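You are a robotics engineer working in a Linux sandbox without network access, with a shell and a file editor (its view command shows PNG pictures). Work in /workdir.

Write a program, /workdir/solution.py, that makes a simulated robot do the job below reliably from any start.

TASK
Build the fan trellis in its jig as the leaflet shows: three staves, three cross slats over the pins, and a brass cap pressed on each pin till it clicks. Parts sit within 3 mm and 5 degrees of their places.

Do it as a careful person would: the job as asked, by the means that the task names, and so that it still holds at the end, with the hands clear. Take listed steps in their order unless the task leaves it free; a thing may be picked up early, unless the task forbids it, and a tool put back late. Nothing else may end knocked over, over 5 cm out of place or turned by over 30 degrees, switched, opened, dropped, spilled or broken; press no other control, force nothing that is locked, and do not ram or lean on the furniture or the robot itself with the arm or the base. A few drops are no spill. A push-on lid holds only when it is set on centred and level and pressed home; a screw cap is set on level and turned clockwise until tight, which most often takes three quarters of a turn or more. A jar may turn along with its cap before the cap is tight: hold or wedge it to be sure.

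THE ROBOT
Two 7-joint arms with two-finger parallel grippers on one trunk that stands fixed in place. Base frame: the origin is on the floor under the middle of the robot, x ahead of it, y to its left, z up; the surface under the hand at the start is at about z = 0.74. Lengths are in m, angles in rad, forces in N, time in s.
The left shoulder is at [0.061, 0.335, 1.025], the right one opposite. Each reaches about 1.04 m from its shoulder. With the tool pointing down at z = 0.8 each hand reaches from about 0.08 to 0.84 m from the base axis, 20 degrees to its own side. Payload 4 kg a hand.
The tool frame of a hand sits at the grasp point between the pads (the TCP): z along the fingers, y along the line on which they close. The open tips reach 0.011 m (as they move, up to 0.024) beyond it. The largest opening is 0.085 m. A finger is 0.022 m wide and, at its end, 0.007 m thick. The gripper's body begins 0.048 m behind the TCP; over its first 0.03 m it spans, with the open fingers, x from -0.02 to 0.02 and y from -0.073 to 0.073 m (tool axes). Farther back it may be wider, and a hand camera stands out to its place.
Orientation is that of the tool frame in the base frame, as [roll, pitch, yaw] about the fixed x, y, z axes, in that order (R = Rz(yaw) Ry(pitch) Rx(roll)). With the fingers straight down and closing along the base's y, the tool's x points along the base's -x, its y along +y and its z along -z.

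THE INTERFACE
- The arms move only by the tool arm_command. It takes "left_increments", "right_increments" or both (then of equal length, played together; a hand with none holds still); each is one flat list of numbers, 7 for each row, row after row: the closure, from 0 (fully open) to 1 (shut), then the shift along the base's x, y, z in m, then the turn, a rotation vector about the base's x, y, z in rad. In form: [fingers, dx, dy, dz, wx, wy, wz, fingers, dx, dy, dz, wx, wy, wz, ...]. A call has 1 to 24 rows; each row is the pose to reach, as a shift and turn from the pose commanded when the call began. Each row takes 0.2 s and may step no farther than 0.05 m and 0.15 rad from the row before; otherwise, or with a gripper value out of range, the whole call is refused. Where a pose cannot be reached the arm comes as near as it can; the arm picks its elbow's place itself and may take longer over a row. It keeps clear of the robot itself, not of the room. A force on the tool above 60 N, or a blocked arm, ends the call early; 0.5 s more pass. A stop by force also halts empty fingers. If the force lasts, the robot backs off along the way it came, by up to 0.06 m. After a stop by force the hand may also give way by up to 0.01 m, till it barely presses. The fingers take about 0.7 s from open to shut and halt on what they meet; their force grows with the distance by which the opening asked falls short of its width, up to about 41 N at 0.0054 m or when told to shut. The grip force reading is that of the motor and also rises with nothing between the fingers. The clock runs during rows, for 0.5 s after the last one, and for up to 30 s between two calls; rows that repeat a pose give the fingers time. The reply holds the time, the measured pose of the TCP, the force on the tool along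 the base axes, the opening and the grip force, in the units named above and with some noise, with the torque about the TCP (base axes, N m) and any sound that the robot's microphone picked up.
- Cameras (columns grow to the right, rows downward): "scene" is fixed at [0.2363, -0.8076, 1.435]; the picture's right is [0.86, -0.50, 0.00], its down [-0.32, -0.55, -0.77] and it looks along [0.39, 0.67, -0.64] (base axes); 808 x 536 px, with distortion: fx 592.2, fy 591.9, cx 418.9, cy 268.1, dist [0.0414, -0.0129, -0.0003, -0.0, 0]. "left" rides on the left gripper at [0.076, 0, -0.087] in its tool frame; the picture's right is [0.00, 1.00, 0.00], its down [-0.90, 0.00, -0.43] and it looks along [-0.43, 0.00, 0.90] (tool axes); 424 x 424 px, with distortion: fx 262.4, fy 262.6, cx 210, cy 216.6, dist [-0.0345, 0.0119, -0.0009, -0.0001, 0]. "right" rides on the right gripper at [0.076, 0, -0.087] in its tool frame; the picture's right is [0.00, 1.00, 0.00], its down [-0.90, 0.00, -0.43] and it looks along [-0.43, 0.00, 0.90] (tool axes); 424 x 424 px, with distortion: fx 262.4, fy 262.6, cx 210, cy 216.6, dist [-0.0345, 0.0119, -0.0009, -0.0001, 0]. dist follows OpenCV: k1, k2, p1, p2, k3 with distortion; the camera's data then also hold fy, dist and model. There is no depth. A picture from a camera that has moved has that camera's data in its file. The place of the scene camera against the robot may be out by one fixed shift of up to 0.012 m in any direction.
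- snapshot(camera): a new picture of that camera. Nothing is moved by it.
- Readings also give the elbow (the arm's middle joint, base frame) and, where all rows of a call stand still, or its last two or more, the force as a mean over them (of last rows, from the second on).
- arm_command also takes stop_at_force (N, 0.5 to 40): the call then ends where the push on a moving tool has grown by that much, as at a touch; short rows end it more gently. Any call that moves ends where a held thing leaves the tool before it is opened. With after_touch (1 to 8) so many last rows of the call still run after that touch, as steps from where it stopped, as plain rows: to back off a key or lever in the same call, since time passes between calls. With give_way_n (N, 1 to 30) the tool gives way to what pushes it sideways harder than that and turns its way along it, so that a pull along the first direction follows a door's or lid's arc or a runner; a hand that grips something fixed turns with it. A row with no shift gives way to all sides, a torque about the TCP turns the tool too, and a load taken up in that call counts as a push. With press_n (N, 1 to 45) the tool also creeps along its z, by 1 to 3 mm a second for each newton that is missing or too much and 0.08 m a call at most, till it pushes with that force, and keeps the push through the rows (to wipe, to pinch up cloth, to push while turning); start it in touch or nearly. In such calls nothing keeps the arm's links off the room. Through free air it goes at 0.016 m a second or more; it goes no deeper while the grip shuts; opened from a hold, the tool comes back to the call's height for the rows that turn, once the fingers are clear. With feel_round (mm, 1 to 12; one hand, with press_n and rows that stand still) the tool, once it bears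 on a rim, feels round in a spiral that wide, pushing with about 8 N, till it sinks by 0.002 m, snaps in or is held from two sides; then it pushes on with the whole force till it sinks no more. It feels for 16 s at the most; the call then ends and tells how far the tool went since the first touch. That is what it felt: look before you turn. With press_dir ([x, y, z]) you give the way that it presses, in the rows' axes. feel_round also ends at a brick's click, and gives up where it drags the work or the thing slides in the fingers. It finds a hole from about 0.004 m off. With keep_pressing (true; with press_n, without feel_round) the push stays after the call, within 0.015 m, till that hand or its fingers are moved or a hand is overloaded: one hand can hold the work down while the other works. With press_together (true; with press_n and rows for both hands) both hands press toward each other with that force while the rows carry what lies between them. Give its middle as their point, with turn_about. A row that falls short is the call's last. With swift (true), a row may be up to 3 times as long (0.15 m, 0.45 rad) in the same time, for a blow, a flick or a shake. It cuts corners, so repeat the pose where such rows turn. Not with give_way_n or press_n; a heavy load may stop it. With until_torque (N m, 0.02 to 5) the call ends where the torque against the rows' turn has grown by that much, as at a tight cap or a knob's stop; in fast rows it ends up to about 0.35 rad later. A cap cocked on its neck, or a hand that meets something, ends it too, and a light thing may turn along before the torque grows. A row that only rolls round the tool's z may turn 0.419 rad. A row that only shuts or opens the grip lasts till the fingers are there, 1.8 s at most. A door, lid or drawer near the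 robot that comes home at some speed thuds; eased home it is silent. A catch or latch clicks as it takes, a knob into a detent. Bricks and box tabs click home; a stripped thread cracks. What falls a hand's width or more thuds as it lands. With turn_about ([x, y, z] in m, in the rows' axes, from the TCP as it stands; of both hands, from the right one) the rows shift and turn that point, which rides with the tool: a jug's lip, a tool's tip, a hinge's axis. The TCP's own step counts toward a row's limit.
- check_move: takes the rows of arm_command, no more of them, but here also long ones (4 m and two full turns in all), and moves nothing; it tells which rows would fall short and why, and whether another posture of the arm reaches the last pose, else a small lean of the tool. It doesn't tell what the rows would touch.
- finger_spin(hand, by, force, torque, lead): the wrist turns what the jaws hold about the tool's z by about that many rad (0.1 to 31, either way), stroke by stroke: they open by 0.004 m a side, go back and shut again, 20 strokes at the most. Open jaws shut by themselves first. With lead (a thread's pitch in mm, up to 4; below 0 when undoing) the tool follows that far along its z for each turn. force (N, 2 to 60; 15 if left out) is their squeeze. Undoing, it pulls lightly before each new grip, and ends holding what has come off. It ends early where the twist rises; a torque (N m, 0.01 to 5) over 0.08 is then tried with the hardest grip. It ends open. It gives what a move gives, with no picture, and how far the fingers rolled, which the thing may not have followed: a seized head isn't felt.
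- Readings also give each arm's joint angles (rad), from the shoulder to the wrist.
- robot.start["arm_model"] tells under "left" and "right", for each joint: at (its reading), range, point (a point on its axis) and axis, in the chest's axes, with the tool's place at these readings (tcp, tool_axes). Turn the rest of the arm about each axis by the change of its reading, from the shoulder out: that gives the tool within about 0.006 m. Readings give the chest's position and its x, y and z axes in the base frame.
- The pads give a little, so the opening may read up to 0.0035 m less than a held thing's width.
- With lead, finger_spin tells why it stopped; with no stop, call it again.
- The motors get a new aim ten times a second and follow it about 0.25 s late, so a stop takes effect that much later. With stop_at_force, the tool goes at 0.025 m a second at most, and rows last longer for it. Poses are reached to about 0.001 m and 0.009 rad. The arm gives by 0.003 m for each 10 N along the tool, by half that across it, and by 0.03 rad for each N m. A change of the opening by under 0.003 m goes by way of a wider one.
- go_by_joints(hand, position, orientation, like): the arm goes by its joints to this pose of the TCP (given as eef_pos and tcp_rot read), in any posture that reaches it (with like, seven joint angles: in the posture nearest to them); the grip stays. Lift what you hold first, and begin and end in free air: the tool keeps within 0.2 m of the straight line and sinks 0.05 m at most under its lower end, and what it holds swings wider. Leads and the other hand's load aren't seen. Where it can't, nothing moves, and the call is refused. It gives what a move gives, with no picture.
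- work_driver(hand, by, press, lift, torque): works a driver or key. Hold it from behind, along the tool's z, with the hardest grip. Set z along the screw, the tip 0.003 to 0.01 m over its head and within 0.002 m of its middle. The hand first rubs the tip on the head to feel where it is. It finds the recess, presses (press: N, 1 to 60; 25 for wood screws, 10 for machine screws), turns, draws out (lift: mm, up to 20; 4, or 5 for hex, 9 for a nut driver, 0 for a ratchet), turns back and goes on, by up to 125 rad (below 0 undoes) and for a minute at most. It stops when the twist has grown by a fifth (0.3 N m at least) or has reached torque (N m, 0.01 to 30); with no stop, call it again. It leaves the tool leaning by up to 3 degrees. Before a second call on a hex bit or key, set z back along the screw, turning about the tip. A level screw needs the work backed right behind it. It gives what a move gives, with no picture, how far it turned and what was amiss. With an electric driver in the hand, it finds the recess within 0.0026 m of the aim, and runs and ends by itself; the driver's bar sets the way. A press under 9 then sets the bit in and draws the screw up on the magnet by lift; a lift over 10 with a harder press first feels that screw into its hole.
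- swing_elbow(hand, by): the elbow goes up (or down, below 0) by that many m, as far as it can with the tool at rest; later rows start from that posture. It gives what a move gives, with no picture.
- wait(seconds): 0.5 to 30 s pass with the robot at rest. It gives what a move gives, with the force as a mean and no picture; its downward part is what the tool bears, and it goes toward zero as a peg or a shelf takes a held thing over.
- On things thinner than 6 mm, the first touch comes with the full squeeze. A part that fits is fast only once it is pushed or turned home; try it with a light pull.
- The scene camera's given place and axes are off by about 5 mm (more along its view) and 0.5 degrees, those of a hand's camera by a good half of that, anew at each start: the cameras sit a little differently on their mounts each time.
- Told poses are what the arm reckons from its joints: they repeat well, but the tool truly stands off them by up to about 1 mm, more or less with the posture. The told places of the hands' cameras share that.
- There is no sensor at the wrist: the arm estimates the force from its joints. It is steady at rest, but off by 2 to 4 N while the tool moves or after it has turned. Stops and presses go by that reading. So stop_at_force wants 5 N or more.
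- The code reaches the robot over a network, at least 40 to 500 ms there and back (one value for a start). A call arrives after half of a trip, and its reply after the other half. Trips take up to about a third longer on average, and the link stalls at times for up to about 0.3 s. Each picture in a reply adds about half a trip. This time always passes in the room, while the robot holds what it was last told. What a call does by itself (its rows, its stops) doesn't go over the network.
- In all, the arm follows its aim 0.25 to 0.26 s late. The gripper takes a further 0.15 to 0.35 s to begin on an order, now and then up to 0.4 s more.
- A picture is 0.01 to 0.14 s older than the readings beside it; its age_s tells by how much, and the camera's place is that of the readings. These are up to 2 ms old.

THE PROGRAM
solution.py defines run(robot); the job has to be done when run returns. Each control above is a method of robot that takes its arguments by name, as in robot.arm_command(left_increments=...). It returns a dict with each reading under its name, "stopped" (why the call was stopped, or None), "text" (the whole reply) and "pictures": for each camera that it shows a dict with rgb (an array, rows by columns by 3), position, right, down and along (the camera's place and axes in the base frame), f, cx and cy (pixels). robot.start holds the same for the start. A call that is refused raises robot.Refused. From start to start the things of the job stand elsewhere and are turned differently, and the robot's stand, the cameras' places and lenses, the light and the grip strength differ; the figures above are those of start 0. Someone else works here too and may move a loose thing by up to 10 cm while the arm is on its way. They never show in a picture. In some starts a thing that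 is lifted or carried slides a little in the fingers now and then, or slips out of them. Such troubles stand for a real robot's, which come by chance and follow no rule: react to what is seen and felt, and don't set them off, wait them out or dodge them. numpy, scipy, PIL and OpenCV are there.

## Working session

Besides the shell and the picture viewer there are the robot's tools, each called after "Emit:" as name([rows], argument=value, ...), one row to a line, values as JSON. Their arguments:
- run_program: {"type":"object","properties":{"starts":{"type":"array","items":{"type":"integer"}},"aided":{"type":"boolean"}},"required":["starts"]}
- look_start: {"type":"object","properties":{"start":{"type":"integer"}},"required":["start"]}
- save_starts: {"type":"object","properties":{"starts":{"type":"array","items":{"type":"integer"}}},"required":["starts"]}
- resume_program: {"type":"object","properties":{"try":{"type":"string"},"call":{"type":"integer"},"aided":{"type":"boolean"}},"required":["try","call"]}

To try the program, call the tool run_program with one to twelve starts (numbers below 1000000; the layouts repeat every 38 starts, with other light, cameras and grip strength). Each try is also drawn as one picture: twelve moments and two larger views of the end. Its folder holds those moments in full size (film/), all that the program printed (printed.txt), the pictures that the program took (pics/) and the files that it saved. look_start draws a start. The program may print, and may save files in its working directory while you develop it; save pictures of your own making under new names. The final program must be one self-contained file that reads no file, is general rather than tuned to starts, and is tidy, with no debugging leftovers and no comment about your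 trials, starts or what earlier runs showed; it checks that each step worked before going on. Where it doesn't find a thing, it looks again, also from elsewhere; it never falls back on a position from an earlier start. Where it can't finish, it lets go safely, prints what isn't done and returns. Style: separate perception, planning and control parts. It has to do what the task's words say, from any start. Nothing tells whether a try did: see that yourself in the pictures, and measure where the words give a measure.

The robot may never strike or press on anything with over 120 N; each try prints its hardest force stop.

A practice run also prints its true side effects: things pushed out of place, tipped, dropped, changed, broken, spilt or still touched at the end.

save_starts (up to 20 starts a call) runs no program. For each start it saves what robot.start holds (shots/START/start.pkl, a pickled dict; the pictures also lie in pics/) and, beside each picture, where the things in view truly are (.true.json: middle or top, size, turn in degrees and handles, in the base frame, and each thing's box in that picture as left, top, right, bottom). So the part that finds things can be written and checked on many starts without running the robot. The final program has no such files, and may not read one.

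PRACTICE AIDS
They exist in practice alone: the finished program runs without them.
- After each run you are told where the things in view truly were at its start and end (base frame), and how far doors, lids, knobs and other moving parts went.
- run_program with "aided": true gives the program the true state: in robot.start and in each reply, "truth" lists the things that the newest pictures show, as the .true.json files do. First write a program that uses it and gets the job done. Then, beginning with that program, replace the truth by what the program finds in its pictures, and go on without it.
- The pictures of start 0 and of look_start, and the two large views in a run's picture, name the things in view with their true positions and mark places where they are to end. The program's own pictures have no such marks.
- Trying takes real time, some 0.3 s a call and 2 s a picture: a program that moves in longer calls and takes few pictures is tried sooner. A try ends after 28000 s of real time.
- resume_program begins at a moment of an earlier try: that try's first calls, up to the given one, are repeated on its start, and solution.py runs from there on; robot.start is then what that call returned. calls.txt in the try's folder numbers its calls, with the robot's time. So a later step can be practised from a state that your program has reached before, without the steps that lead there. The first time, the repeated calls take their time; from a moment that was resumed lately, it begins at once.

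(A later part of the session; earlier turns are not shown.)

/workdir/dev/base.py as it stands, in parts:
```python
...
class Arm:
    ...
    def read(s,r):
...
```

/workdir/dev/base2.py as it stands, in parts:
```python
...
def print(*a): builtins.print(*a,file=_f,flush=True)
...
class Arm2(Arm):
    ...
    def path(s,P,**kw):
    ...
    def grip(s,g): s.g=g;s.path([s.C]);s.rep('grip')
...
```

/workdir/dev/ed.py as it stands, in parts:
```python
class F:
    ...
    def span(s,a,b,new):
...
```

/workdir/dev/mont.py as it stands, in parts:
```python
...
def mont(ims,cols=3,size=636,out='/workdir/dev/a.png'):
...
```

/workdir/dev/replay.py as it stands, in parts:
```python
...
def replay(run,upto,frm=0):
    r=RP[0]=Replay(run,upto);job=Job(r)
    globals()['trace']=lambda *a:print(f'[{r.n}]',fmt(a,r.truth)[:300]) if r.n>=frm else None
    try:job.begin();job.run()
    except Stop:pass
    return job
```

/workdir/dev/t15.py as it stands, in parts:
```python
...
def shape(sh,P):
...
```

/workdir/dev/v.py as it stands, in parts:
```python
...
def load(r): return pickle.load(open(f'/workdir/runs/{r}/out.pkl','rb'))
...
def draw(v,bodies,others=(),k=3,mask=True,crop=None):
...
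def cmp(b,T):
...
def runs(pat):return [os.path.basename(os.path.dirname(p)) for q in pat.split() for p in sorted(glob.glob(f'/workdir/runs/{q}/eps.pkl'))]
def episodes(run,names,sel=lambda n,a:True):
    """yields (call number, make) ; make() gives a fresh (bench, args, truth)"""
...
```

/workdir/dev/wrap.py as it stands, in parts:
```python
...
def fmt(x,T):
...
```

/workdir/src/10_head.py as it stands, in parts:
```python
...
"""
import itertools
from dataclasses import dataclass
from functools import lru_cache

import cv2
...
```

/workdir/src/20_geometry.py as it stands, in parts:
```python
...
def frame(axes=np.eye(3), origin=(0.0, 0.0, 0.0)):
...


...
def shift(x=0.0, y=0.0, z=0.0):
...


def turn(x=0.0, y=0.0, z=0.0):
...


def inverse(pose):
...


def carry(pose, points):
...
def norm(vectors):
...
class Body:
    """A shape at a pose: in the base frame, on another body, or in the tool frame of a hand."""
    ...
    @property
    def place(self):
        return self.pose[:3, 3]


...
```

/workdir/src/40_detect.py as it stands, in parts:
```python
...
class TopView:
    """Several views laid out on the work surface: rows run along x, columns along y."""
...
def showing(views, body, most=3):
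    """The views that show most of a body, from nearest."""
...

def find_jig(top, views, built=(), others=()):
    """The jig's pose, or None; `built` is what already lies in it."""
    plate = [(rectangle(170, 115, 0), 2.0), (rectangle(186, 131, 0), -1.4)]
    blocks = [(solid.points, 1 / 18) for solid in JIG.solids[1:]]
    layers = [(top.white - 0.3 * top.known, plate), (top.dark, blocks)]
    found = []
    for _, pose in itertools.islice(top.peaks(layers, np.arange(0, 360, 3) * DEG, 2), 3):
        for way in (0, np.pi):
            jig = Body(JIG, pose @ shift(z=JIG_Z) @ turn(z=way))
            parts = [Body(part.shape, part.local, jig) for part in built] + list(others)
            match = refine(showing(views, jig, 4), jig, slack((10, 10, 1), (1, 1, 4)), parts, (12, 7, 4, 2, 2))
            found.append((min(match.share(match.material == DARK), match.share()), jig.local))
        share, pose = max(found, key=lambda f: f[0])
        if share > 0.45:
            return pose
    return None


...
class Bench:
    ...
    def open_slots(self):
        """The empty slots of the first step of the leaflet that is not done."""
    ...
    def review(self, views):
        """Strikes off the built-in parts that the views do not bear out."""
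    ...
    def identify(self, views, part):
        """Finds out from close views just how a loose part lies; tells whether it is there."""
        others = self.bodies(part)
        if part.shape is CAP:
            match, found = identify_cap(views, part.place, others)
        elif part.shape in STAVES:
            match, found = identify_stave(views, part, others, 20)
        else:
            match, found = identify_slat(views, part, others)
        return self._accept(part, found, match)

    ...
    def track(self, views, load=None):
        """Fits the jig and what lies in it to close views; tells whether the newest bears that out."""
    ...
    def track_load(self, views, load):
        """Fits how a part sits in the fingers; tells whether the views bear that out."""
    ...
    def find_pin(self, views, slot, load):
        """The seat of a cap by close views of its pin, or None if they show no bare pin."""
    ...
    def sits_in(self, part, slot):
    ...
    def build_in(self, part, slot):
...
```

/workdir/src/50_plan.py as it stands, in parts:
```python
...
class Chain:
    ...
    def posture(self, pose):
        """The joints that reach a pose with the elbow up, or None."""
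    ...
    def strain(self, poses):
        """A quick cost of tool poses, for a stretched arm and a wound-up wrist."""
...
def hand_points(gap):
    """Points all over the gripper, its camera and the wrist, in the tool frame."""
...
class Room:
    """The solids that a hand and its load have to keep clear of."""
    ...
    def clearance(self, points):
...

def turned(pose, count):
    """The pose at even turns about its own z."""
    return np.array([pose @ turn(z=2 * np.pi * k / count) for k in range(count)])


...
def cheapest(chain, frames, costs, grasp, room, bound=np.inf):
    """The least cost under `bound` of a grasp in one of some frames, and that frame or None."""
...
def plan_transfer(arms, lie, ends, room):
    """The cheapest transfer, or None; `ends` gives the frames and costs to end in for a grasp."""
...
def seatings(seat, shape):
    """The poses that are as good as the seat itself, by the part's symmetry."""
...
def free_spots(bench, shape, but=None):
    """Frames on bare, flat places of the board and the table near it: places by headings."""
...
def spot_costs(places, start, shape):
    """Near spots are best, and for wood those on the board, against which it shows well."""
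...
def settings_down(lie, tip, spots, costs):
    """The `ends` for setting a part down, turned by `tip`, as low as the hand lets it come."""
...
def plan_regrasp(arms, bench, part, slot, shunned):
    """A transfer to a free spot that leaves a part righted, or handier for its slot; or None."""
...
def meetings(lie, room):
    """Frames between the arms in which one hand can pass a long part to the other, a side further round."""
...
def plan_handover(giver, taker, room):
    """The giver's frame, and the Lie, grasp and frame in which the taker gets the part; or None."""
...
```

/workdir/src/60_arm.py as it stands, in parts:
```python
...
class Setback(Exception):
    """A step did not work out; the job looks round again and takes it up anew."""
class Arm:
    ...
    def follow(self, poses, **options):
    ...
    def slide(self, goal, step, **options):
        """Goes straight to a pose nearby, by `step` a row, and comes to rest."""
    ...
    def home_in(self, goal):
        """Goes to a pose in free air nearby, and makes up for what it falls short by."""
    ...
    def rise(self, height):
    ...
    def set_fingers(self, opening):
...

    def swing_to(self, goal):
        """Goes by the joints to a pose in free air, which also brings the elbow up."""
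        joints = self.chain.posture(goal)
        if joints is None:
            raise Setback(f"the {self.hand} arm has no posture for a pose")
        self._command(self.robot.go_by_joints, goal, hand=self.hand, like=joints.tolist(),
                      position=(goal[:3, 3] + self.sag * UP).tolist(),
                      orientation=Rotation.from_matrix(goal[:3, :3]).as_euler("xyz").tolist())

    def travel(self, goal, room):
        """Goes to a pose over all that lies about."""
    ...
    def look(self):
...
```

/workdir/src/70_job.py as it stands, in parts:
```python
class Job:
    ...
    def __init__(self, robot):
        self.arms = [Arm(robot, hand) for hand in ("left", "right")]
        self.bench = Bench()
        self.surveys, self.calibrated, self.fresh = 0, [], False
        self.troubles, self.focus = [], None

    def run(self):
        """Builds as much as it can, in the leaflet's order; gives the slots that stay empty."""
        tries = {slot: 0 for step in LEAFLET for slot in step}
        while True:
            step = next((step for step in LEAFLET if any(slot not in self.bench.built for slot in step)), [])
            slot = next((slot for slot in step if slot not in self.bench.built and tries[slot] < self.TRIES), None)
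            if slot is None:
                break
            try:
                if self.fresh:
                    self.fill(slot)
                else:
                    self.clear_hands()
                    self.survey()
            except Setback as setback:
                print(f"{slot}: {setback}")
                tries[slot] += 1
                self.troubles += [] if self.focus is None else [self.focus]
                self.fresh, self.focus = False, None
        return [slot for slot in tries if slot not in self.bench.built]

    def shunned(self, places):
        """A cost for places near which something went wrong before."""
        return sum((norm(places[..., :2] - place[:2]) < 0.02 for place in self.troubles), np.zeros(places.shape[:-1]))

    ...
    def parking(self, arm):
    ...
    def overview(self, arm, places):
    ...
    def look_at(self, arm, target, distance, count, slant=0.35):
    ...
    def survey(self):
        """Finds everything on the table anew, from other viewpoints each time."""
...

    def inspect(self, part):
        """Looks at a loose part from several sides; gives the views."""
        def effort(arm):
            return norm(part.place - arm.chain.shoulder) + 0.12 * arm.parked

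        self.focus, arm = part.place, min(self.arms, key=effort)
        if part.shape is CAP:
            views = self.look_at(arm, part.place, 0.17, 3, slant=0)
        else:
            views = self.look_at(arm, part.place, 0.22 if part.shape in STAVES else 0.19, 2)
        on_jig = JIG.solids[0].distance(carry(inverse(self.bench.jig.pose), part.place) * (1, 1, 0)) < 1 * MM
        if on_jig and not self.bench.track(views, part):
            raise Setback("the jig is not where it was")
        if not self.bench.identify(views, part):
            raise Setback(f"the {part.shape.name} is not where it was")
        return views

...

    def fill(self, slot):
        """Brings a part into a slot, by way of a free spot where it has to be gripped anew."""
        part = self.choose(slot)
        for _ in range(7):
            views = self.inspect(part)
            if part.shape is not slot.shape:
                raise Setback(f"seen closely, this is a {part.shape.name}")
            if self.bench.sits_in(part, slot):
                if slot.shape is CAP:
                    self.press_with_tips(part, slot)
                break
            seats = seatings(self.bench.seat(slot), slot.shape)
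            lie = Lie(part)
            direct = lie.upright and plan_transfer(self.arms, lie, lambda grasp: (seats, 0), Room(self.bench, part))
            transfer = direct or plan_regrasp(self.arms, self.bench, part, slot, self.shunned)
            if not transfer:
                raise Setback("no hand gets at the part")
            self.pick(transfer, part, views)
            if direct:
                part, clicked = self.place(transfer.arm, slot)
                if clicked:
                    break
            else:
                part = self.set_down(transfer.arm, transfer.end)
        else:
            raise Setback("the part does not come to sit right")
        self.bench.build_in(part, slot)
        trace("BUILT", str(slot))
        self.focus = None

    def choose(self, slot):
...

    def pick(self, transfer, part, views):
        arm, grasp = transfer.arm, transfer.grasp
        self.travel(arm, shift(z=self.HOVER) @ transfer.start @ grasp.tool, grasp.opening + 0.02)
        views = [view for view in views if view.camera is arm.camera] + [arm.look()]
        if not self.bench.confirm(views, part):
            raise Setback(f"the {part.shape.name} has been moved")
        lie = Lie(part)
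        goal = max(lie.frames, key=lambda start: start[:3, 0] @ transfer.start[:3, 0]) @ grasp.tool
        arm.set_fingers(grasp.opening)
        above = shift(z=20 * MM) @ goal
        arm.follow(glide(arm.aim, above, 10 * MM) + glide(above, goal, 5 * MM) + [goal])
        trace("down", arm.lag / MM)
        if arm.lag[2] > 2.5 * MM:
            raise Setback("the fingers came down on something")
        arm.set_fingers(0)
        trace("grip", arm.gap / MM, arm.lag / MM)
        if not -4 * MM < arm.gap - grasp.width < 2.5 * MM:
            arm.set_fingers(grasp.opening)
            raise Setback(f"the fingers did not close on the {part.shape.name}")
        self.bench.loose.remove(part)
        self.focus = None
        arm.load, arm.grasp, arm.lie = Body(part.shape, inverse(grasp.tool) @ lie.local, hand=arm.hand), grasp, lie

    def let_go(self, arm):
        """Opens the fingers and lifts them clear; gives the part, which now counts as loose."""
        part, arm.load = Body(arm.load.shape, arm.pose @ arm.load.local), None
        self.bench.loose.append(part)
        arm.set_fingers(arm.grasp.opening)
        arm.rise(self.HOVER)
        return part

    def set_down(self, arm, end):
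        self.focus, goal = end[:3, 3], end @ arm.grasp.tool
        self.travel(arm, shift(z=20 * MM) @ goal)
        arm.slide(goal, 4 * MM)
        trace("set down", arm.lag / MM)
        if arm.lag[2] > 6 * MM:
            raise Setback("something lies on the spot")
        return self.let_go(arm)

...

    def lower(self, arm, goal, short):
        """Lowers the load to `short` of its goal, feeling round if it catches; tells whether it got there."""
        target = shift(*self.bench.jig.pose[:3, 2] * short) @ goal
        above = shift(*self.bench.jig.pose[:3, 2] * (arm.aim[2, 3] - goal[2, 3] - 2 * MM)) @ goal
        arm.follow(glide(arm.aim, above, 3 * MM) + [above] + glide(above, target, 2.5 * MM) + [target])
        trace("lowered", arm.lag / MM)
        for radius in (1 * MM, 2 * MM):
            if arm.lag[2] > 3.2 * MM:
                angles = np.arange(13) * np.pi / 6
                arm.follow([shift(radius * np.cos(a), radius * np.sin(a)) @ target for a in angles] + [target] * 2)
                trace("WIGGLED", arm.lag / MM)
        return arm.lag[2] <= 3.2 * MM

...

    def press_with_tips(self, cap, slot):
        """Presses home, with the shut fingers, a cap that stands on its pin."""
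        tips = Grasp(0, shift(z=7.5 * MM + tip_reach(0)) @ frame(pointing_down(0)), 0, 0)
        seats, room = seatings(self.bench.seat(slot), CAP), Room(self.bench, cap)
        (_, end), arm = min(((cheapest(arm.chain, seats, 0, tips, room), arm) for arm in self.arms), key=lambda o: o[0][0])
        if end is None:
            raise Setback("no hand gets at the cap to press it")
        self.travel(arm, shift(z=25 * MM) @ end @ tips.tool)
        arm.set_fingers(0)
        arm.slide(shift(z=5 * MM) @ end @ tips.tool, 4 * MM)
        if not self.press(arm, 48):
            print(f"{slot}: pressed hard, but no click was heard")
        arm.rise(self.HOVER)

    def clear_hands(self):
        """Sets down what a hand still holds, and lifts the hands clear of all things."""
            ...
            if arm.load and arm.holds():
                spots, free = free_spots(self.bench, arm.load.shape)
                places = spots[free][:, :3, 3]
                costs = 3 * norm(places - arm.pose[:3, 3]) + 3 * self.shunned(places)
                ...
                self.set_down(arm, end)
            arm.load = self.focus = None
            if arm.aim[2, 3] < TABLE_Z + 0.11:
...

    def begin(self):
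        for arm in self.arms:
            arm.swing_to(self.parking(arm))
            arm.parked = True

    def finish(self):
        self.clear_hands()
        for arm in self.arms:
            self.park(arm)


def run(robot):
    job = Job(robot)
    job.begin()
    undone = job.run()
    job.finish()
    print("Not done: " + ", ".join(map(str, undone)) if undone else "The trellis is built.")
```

```bash
cd /workdir; python - <<'E'
import sys;sys.path.insert(0,'dev');from ed import F
with F('10') as f: f.r("import itertools\n","import itertools\nfrom collections import Counter\nfrom contextlib import suppress\n")
with F('70') as f:
    f.span("    def run(self):","    def shunned(",'''    def build(self):
        """Builds as much as it can, in the leaflet's order; tells whether the last look bears it all out."""
        failures = Counter()
        while True:
            tasks = [task for task in self.bench.open_slots() or ["last look"] if failures[task] < self.TRIES]
            if not tasks:
                return False
            try:
                if not self.fresh:
                    self.clear_hands()
                    self.survey()
                elif isinstance(tasks[0], Slot):
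                    self.fill(*self.choose(tasks))
                else:
                    self.last_look()
                    return True
            except Setback as setback:
                task = self.slot or tasks[0]
                print(f"{task}: {setback}")
                failures[task] += 1
                self.troubles += [] if self.focus is None else [self.focus]
                self.fresh = False
            self.slot = self.focus = None

''')
    f.r("self.troubles, self.focus = [], None","self.troubles, self.slot, self.focus = [], None, None")
    f.r("    def inspect(self, part):",'''    def nearest_arm(self, place):
        return min(self.arms, key=lambda arm: norm(place - arm.chain.shoulder) + 0.12 * arm.parked)

    def last_look(self):
        """Checks the whole trellis; the hand stays high above it."""
        jig, arm = self.bench.jig, self.nearest_arm(self.bench.jig.place)
        views = self.look_at(arm, jig.place, 0.24, 2) + self.overview(arm, [jig.place[:2]])
        if not self.bench.track(views):
            raise Setback("the jig is not where it was")
        self.bench.review(views)
        if self.bench.open_slots():
            raise Setback("a part is not in its place")

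    def inspect(self, part):''')
    f.span("        def effort(arm):","        if part.shape is CAP:","        self.focus, arm = part.place, self.nearest_arm(part.place)\n")
    f.span("    def fill(self, slot):","    def pick(",'''    def choose(self, slots):
        """The slot to fill next, and the part to fill it with."""
        alike = STAVES if slots[0].shape in STAVES else SLATS if slots[0].shape in SLATS else (CAP,)
        needed = sum(slot.shape in alike and slot not in self.bench.built for step in LEAFLET for slot in step)
        options = []
        for rank, part in enumerate(part for part in self.bench.loose if part.shape in alike):
            for turn_of_slot, slot in enumerate(slot for slot in slots if part.shape in (slot.shape, *STAVES)):
                distance = norm(part.place - self.bench.seat(slot)[:3, 3])
                doubt = 1.5 * (part.shape is not slot.shape or rank >= needed) + self.shunned(part.place)
                # What lies on top of other things, or nearly in a slot already, comes first.
                cost = distance + doubt + 0.1 * turn_of_slot - 30 * part.place[2] * (alike != (CAP,)) - 3 * (distance < 0.015)
                options.append((cost, slot, part))
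        if not options:
            raise Setback("no such part is to be seen")
        return min(options, key=lambda option: option[0])[1:]

    def fill(self, slot, part):
        """Brings a part into a slot, by way of a free spot where it has to be gripped anew."""
        self.slot = slot
        for _ in range(7):
            views = self.inspect(part)
            if part.shape is not slot.shape:
                raise Setback(f"seen closely, this is a {part.shape.name}")
            if self.bench.sits_in(part, slot):
                if slot.shape is CAP:
                    self.press_with_tips(part, slot)
                break
            lie, room = Lie(part), Room(self.bench, part)
            seats = seatings(self.bench.seat(slot), slot.shape)
            direct = lie.upright and plan_transfer(self.arms, lie, lambda grasp: (seats, 0), room)
            if direct:
                part, clicked = self.place(self.pick(direct, part, views), slot)
                if clicked:
                    break
            elif lie.upright or slot.shape is CAP:
                transfer = plan_regrasp(self.arms, self.bench, part, slot, self.shunned)
                part = self.set_down(self.pick(transfer, part, views), transfer.end)
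            else:
                transfer = plan_transfer(self.arms, lie, lambda grasp: (meetings(lie, room), 0), room)
                part = self.put_aside(self.hand_over(self.pick(transfer, part, views)))
        else:
            raise Setback("the part does not come to sit right")
        self.bench.build_in(part, slot)
        trace("BUILT", str(slot))

''')
    f.r('''        arm, grasp = transfer.arm, transfer.grasp
''','''        """Grips a loose part as a transfer says; gives the arm that holds it."""
        if not transfer:
            raise Setback("no hand gets at the part")
        arm, grasp = transfer.arm, transfer.grasp
''')
    f.span('''        arm.set_fingers(0)
        trace("grip"''',"    def let_go(",'''        arm.grip(lie, grasp)
        self.bench.loose.remove(part)
        self.focus = None
        return arm

    def hand_over(self, giver):
        """Passes a long part to the other hand, which takes it a side further round; gives that arm."""
        taker, room = next(arm for arm in self.arms if arm is not giver), Room(self.bench)
        plan = plan_handover(giver, taker, room)
        if plan is None:
            raise Setback("the hands cannot meet to turn the part over")
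        held, lie, grasp, taken = plan

        def way_out(arm, pose):
            back = pose @ shift(z=-0.04)
            return back, shift(y=0.15 * arm.chain.side) @ back

        self.travel(giver, held @ giver.grasp.tool)
        back, aside = way_out(taker, taken @ grasp.tool)
        taker.opening = grasp.opening + 0.01
        taker.travel(aside, room)
        taker.slide(back, 0.02)
        taker.slide(taken @ grasp.tool, 5 * MM)
        taker.grip(lie, grasp)
        giver.release()
        back, aside = way_out(giver, giver.aim)
        giver.slide(back, 8 * MM)
        giver.slide(aside, 0.03)
        return taker

''')
    f.span("        part, arm.load = Body(","    def set_down(",'''        part = Body(arm.load.shape, arm.pose @ arm.load.local)
        self.bench.loose.append(part)
        arm.release()
        arm.rise(self.HOVER)
        return part

''')
    f.span("    def place(self","    def find_jig(",'''    def put_aside(self, arm):
        """Sets the held part down on a free spot nearby; gives the part."""
        spots, free = free_spots(self.bench, arm.load.shape)
        places = spots[free][:, :3, 3]
        costs = spot_costs(places, arm.pose[:3, 3], arm.load.shape) + 3 * self.shunned(places)
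        ends = settings_down(arm.lie, np.eye(4), spots[free], costs)
        _, end = cheapest(arm.chain, *ends(arm.grasp), arm.grasp, Room(self.bench))
        if end is None:
            raise Setback("there is no free spot for the held part")
        return self.set_down(arm, end)

    def place(self, arm, slot):
        """Puts the held part into its slot; gives the part, and whether it clicked home."""
        clicks = arm.clicks
        for _ in range(3):
            seat = self.take_aim(arm, slot)
            if seat is None:
                self.find_jig(arm)
            elif slot.shape is CAP and self.set_on_pin(arm, seat):
                self.press(arm, clicks, 40)
                return self.let_go(arm), arm.clicks > clicks
            elif slot.shape is not CAP and self.lower(arm, seat):
                return self.let_go(arm), False
        raise Setback("the part does not go in")

    def take_aim(self, arm, slot):
        """Hovers over a slot; gives the pose that the load is to take, or None if the jig is gone."""
        seat = self.bench.seat(slot)
        _, end = cheapest(arm.chain, seatings(seat, slot.shape), 0, arm.grasp, Room(self.bench))
        if end is None:
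            raise Setback("the slot cannot be reached with this grip")
        height = self.HOVER - carry(slot.local, slot.shape.corners)[:, 2].min()
        views = []
        for pose in plan_aiming(arm.chain, shift(z=height) @ end @ arm.grasp.tool, slot.shape, Room(self.bench)):
            self.travel(arm, pose)
            views.append(arm.look())
            if not self.bench.track(views, arm.load):
                return None
        if not self.bench.track_load(views, arm.load):
            raise Setback("the part does not sit right in the fingers")
        found = self.bench.find_pin(views, slot, arm.load) if slot.shape is CAP else self.bench.seat(slot)
        if found is None:
            raise Setback("the pin is not bare")
        found = found @ inverse(seat) @ end
        arm.slide(shift(z=height) @ found @ inverse(arm.load.local), 10 * MM)
        return found

''')
    f.span("    def lower(self","    def press_with_tips(",'''    def over(self, pose, height):
        return shift(*self.bench.jig.pose[:3, 2] * height) @ pose

    def lower(self, arm, seat):
        """Lowers a stave or slat home, feeling round if it catches; tells whether it got there."""
        goal = seat @ inverse(arm.load.local)
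        arm.home_in(self.over(goal, 22 * MM if arm.load.shape in SLATS else 12 * MM))
        target = self.over(goal, -1 * MM)
        arm.slide(target, 2.5 * MM)
        trace("lowered", arm.lag / MM)
        for radius in (1 * MM, 2 * MM):
            if arm.lag[2] > 3.2 * MM:
                angles = np.arange(13) * np.pi / 6
                arm.follow([shift(radius * np.cos(a), radius * np.sin(a)) @ target for a in angles] + [target] * 2)
                trace("WIGGLED", arm.lag / MM)
        return arm.lag[2] <= 3.2 * MM

    def set_on_pin(self, arm, seat):
        """Brings the cap's mouth over the pin's tip, lets it centre itself there, and grips it anew."""
        goal = seat @ inverse(arm.load.local)
        for x, y in ((0, 0), (1.5, 0), (-1.5, 0), (0, 2), (0, -2)):
            tried = shift(*seat[:3, :3] @ (x * MM, y * MM, 0)) @ goal
            arm.home_in(self.over(tried, 13 * MM))
            arm.slide(self.over(tried, 6.3 * MM), 2 * MM)
            trace("entered", arm.lag / MM)
            if arm.lag[2] < 2.2 * MM:
                arm.release()
                arm.slide(self.over(seat @ arm.grasp.tool, 1.5 * MM), 2 * MM)
                arm.grip(arm.lie, arm.grasp)
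                return True
            arm.slide(self.over(tried, 13 * MM), 2 * MM)
        return False

    def press(self, arm, clicks, most):
        """Presses down in short steps, until a step after a new click or up to `most` newtons."""
        up, start, rest = self.bench.jig.pose[:3, 2], arm.pose[:3, 3], arm.force
        for _ in range(16):
            drift, clicked = arm.pose[:3, 3] - start, arm.clicks > clicks
            arm.slide(shift(*-3 * MM * up - 0.6 * (drift - up * (drift @ up))) @ arm.aim, 2 * MM)
            if clicked or (arm.force - rest) @ up > most:
                break
        trace("press", (arm.pose[:3, 3] - start) / MM, arm.lag / MM, arm.force - rest, arm.clicks - clicks)
        arm.slide(frame(arm.aim[:3, :3], start + up * min(0, (arm.pose[:3, 3] - start) @ up + 1 * MM)), 4 * MM)

''')
    f.r('''        if not self.press(arm, 48):
''','''        clicks = arm.clicks
        self.press(arm, clicks, 45)
        if arm.clicks == clicks:
''')
    f.span("                spots, free = free_spots(self.bench, arm.load.shape)\n                places","            arm.load = self.focus","                self.put_aside(arm)\n")
    f.span("    def begin(self):",None,'''    def begin(self):
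        """Brings both elbows up and the hands out to the sides."""
        for arm in self.arms:
            with suppress(Setback):
                arm.swing_to(self.parking(arm))
                arm.parked = True

    def finish(self):
        """Leaves both hands empty and clear; with no free spot, a load is set down where it is."""
        with suppress(Setback):
            self.clear_hands()
        for arm in (arm for arm in self.arms if arm.load):
            with suppress(Setback):
                arm.slide(shift(z=TABLE_Z - arm.aim[2, 3]) @ arm.aim, 4 * MM, stop_at_force=6)
            with suppress(Setback):
                self.let_go(arm)


def run(robot):
    job = Job(robot)
    job.begin()
    try:
        done = job.build()
    finally:
        job.finish()
    undone = [str(slot) for step in LEAFLET for slot in step if slot not in job.bench.built]
    print("The trellis is built." if done else "Not done: " + ", ".join(undone or ["the last look"]))
''')
with F('60') as f:
    f.r("    def swing_to(",'''    def grip(self, lie, grasp):
        self.set_fingers(0)
        trace("grip", self.gap / MM, self.lag / MM)
        if not -4 * MM < self.gap - grasp.width < 2.5 * MM:
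            self.set_fingers(grasp.opening)
            raise Setback(f"the fingers did not close on the {lie.shape.name}")
        self.load = Body(lie.shape, inverse(grasp.tool) @ lie.local, hand=self.hand)
        self.lie, self.grasp = lie, grasp

    def release(self):
        self.load = None
        self.set_fingers(self.grasp.opening)

    def swing_to(''')
with F('50') as f:
    f.r("def turned(pose",'''def plan_aiming(chain, hover, shape, room):
    """Two poses near a hovering one, from which the camera sees past the load to its slot."""
    across = hover[:3, 1]
    ahead = np.cross(UP, across)
    poses = []
    for back, aside, higher in ((0.06, 0.05, 0.015), (0, 0.022, 0.003)) if shape is CAP else ((0, 0.04, 0.025), (0, 0, 0.012)):
        options = [shift(*scale * (side * aside * across - back * ahead) + higher * UP) @ hover
                   for scale in (1, 0.7, 0.4) for side in (1, -1)]
        options.sort(key=lambda pose: chain.strain(pose) - 50 * norm(pose[:3, 3] - hover[:3, 3]))
        poses.append(next((pose for pose in options if chain.posture(pose) is not None
                           and room.clearance(carry(pose, hand_points(0.02))) > 0), options[-1]))
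    return poses


def turned(pose''')
E
sed -i 's/job.begin();job.run()/job.begin();job.build()/' dev/replay.py
cat > dev/t18.py <<'E'
# t18 RUNS NAMES [shape] [from to]: re-runs recorded perception calls
exec(open('/workdir/dev/v.py').read())
a=sys.argv[3:];sh=a.pop(0) if a and not a[0].isdigit() else '';lo,hi=map(int,a) if a else (0,9999)
for r in runs(sys.argv[1]):
  for name in sys.argv[2].split():
    for n,make in episodes(r,name,lambda n,a:lo<=n<=hi and (not sh or sh in a[1][1])):
        B,args,T=make();t0=time.time()
        def trace(*a):print(r[4:],n,fmt(a,T)[:250])
        if name in('find_parts','find_fixtures'):args[0]=TopView(args[1])
        res=getattr(B,name)(*args)
        if name=='find_parts':trace('=>',time.time()-t0,' '.join(cmp(b,T) for b in B.loose))
E
python dev/t18.py '007*' identify sta | cut -c1-110 | grep -v 't[0-2]/[0-2]>' ; python dev/t18.py '007*' identify slat | cut -c1-110| grep -v 't[0-2]/[0-2]>'; python dev/t18.py 007_start2 find_parts 0 110;python dev/t18.py 007_start0 find_parts 100 260; python dev/t18.py 007_start3 find_parts 350 380
```

```text
start1 68 accept pinned stave 0.91 0.91 722 <pinned e[0.1 -0.0 1.0] t3/0>
start1 84 accept notched stave 0.86 0.82 523 <notched NONE [688.3 67.0 765.2]>
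start2 79 accept notched stave 0.40 0.40 669 <notched e[4.1 4.0 3.0] t155/0>
start2 143 accept pinned stave 0.82 0.81 649 <pinned e[0.1 -0.0 0.3] t3/5>
start2 209 accept pinned stave 0.86 0.88 641 <pinned e[0.2 0.3 0.5] t4/5>
start2 273 accept pinned stave 0.85 0.84 649 <pinned e[0.1 0.2 0.5] t3/5>
start3 101 accept pinned stave 0.88 0.91 747 <pinned e[-0.5 -0.7 0.8] t3/0>
start3 187 accept long slat 0.83 0.83 422 <long e[-0.2 -0.8 0.1] t3/2>
start2 42 in slot? 0.15 notched stave
start2 42 slat? 0.94 0.77 0.82 31.6 33.3 <short e[-0.2 0.1 -0.6] t0/0>
start2 42 slat? 0.76 0.0515 0.50 23.2 0.80 <short NONE [748.0 264.3 757.3]>
start2 42 slat? 0.83 0.74 0.38 29.7 6.52 <short e[-0.3 0.7 3.3] t2/0>
start2 42 slat? 0.68 0.0327 0.43 -21.9 3.35 <short NONE [575.4 264.6 757.1]>
start2 42 slat? 0.56 0.57 0.36 0 0 <short NONE [900.7 -350.8 761.5]>
start2 42 slat? 0.94 0.83 0.81 26 24.6 <medium e[-0.3 0.1 -0.3] t0/0>
start2 42 slat? 0.74 0.22 0.047 0 1.79 <medium NONE [751.8 264.3 757.2]>
start2 42 slat? 0.52 0.55 0.37 0 0 <medium NONE [877.4 -383.9 759.9]>
start2 42 slat? 0.25 0.36 0.48 -7.62 0 <medium NONE [813.4 -179.9 761.6]>
start2 42 slat? 0.27 0.30 0.32 0 0 <medium NONE [463.9 -331.8 758.4]>
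start2 42 slat? 0.95 0.80 0.79 24.5 16.1 <long e[-0.1 0.4 -0.0] t0/0>
start2 42 slat? 0 0 0 0 0 <long NONE [684.0 317.9 733.9]>
start2 42 slat? 0.79 0.0137 0.19 2.05 0 <long NONE [731.7 264.3 756.7]>
start2 42 slat? 0.51 0.43 0.50 0 0 <long NONE [904.5 -99.0 762.2]>
start2 42 slat? 0.43 0.61 0.29 0 0 <long NONE [901.5 -89.0 745.4]>
start2 42 stave? 0.98 0.92 257 <notched e[1.1 -0.4 1.0] t1/0>
start2 42 stave? 0.96 0.94 265 <pinned e[1.1 -0.5 1.3] t0/0>
start2 42 stave? 0.93 0.83 192 <pinned e[0.9 -0.1 -0.7] t4/5>
start2 42 stave? 0.38 0.16 -225 <pinned NONE [723.7 361.4 770.2]>
start2 42 stave? 0.35 0.79 13.9 <pinned NONE [828.0 -266.8 750.0]>
start2 42 stave? 0.32 0.11 -195 <pinned NONE [753.1 355.4 758.0]>
start2 42 stave? 0.30 0.61 -22.3 <pinned NONE [759.0 324.4 749.7]>
start2 42 stave? 0.29 0.59 -8.99 <pinned NONE [583.5 324.4 749.3]>
start2 42 stave? 0.29 0.57 24.5 <notched NONE [807.0 324.6 758.4]>
start2 42 stave? 0.29 0.51 -34.5 <pinned NONE [551.8 264.5 747.5]>
start2 42 => 10.1  sh0  me0  lo0  pi1  no1  pi1  c1  c1  c1  c1  c2  c7
start2 106 in slot? 0.13 notched stave
start2 106 slat? 0.95 0.85 0.79 31.5 30.7 <short e[-0.2 0.3 -0.5] t0/0>
start2 106 slat? 0.66 0.0362 0.23 -23.6 2.20 <short NONE [575.2 265.8 752.6]>
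start2 106 slat? 0.58 0.62 0.43 0 0 <short NONE [944.3 -286.2 733.3]>
start2 106 slat? 0.60 0.58 0.54 0 0 <short NONE [944.7 -242.6 735.1]>
start2 106 slat? 0.44 0.30 0.54 0 0 <short NONE [899.3 -352.4 761.9]>
start2 106 slat? 0.95 0.83 0.79 32.9 31.5 <medium e[-0.2 0.2 -0.2] t0/0>
start2 106 slat? 0.81 0.0467 0.17 0 32.4 <medium NONE [664.8 423.0 760.8]>
start2 106 slat? 0.62 0.63 0.54 0 0 <medium NONE [912.6 -294.6 761.1]>
start2 106 slat? 0.48 0.42 0.48 0 0 <medium NONE [440.5 -203.0 748.7]>
start2 106 slat? 0.41 0.30 0.48 0 0 <medium NONE [933.6 -302.7 729.9]>
start2 106 slat? 0.95 0.84 0.84 31.4 23.6 <long e[-0.2 0.3 0.0] t0/0>
start2 106 slat? 0.79 0.085 0.46 0 3.64 <long NONE [642.3 443.8 757.3]>
start2 106 slat? 0.67 0.0312 0.20 -17.8 1.34 <long NONE [613.8 265.7 747.9]>
start2 106 slat? 0.50 0.44 0.49 0 0 <long NONE [861.5 -320.5 735.3]>
start2 106 slat? 0.50 0.84 0 -5.08 0 <long NONE [873.1 -295.7 758.3]>
start2 106 stave? 0.94 0.94 317 <pinned e[1.3 -0.5 1.3] t0/0>
start2 106 stave? 0.90 0.80 197 <pinned e[0.7 -0.1 -0.0] t4/5>
start2 106 stave? 0.80 0.25 -157 <pinned NONE [337.0 358.6 753.8]>
start2 106 stave? 0.38 0.13 -265 <pinned NONE [721.0 361.5 771.4]>
start2 106 stave? 0.35 0.67 4.72 <notched NONE [830.5 -214.8 753.1]>
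start2 106 stave? 0.32 0.56 -46.9 <pinned NONE [575.5 264.6 747.8]>
start2 106 stave? 0.32 0.68 10.7 <pinned NONE [760.8 264.6 747.4]>
start2 106 stave? 0.31 0.21 -181 <pinned NONE [346.2 486.5 757.9]>
start2 106 stave? 0.29 0.25 -205 <pinned NONE [462.4 264.2 761.5]>
start2 106 stave? 0.28 0.53 2.82 <pinned NONE [820.9 264.6 764.7]>
start2 106 => 9.49  sh0  me0  lo0  pi1  pi1  no759/-179!  c0  c0  c0  c1  c![0.34 0.22 0.75]  c7  c7  c![0.34 0.27 0.75]
start0 102 in slot? 0.10 left pinned stave
start0 102 in slot? 0.10 right pinned stave
start0 102 slat? 0.94 0.81 0.83 32.4 31.9 <short e[-0.2 -0.5 1.0] t0/0>
start0 102 slat? 0.78 0.57 0.15 2.17 27.9 <short NONE [746.8 284.6 758.0]>
start0 102 slat? 0.64 0.13 0.15 -0.0735 -0.10 <short NONE [659.5 287.6 744.7]>
start0 102 slat? 0.67 0.0446 0.26 -27.2 10.1 <short e[3.5 2.8 11.4] t1/0>
start0 102 slat? 0.69 0 0.50 -20.8 2.10 <short NONE [574.1 284.7 757.4]>
start0 102 slat? 0.94 0.85 0.85 33.7 25.6 <medium e[0.6 -0.8 0.7] t0/0>
start0 102 slat? 0 0 0 0 0 <medium NONE [620.1 289.9 734.9]>
start0 102 slat? 0.45 0.37 0.47 0 0 <medium NONE [463.6 -393.5 726.6]>
start0 102 slat? 0.23 0.13 0.42 6.93 -22.2 <medium NONE [712.9 -321.8 759.1]>
start0 102 slat? 0.35 0.31 0.50 -7.28 0 <medium NONE [468.7 -290.1 746.0]>
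start0 102 slat? 0.95 0.82 0.84 24.3 29.8 <long e[-0.1 -0.5 1.0] t0/0>
start0 102 slat? 0.84 0.55 0.14 2.05 8.98 <long NONE [705.6 285.1 756.1]>
start0 102 slat? 0 0 0 0 0 <long NONE [691.8 289.4 734.0]>
start0 102 slat? 0.53 0 0.53 0 0 <long NONE [849.5 -341.0 737.0]>
start0 102 slat? 0.0359 0 0 1.57 0 <long NONE [555.8 -583.6 741.6]>
start0 102 stave? 0.96 0.93 304 <pinned e[0.0 -0.3 1.3] t0/0>
start0 102 stave? 0.93 0.93 223 <pinned e[-0.5 -1.0 2.2] t1/0>
start0 102 stave? 0.64 0.90 50.6 <pinned NONE [823.3 -305.2 741.2]>
start0 102 stave? 0.46 0.83 37.8 <pinned NONE [822.8 -142.6 742.9]>
start0 102 stave? 0.34 0.73 82.1 <pinned NONE [739.7 284.6 765.8]>
start0 102 stave? 0.33 0.54 -51.6 <pinned NONE [568.4 284.6 747.5]>
start0 102 stave? 0.31 0.0976 -225 <pinned NONE [601.6 96.2 790.7]>
start0 102 stave? 0.29 0.51 0.94 <pinned NONE [819.7 284.3 765.9]>
start0 102 stave? 0.29 0.14 -226 <pinned NONE [562.3 -223.8 775.0]>
start0 102 => 10.5  sh1  me1  lo1  pi0  pi1  c2  c2  c1  c1  c1
start0 228 review 0.58 medium slat
start0 228 in slot? 0.037 long slat
start0 228 slat? 0.83 0.73 0.79 0 0 <long e[0.6 -0.4 -0.4] t0/0>
start0 228 slat? 0.46 0.38 0.53 0 0 <long NONE [864.5 -324.1 761.7]>
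start0 228 slat? 0.38 0.49 0.23 0 0 <long NONE [426.2 -380.8 735.3]>
start0 228 slat? 0.32 0.29 0.32 0 0 <long NONE [893.3 -182.9 726.3]>
start0 228 slat? 0.46 0.49 0.40 0 0 <long NONE [898.8 -324.5 740.5]>
start0 228 => 2.98  lo1  c1  c2  c1  c1  c1  c8
start0 254 review 0.58 medium slat
start0 254 in slot? 0.0506 long slat
start0 254 slat? 0.46 0 0.000216 -12.1 -16.9 <long NONE [576.4 -44.9 792.0]>
start0 254 slat? 0.83 0.78 0.79 0 0 <long e[0.7 -0.1 0.2] t0/0>
start0 254 slat? 0.49 0.0255 0.0431 -10.6 -9.01 <long NONE [531.2 -40.2 771.7]>
start0 254 slat? 0.53 0.53 0.44 0 0 <long NONE [905.3 -201.4 736.8]>
start0 254 slat? 0.52 0.50 0.47 0 0 <long NONE [937.8 -320.0 764.2]>
start0 254 => 3.85  lo1  c2  c1  c1  c1  c1  c![ 0.94 -0.41  0.75]  c![ 0.92 -0.37  0.75]  c7  c![ 0.92 -0.23  0.75]
start3 362 in slot? 0.71 left cap of the short slat
start3 362 in slot? 0.19 left cap of the medium slat
start3 362 in slot? 0.16 left cap of the long slat
start3 362 in slot? 0.18 right cap of the short slat
start3 362 in slot? 0.22 right cap of the medium slat
start3 362 in slot? 0.17 right cap of the long slat
start3 362 => 1.93  c1  c2  c2  c3  c8  c![0.97 0.6  0.75]  c8
```

```bash
cd /workdir; cat > dev/t16.py <<'E'
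exec(open('/workdir/dev/v.py').read())
ims=[];st=Body(NOTCHED,shift(.333,.36,.746)@turn(z=-91*DEG))
n,make=next(episodes('007_start2','find_parts',lambda n,a:n>=106));B,(top,views),T=make();V=showing(views,st,2)
n,make=next(episodes('007_start2','identify',lambda n,a:n>=79));B,(views,_),T=make();V+=views
for v in V:
    ims.append(draw(v,[st],k=4,crop=(st.place,80)));c=v.colours;v.rgb=np.dstack([np.clip(c[...,0]*350,0,255).astype(np.uint8)]*3);ims.append(draw(v,[st],k=4,crop=(st.place,80)))
mont(ims,4,300)
E
python dev/t16.py
```

```text
(no output)
```

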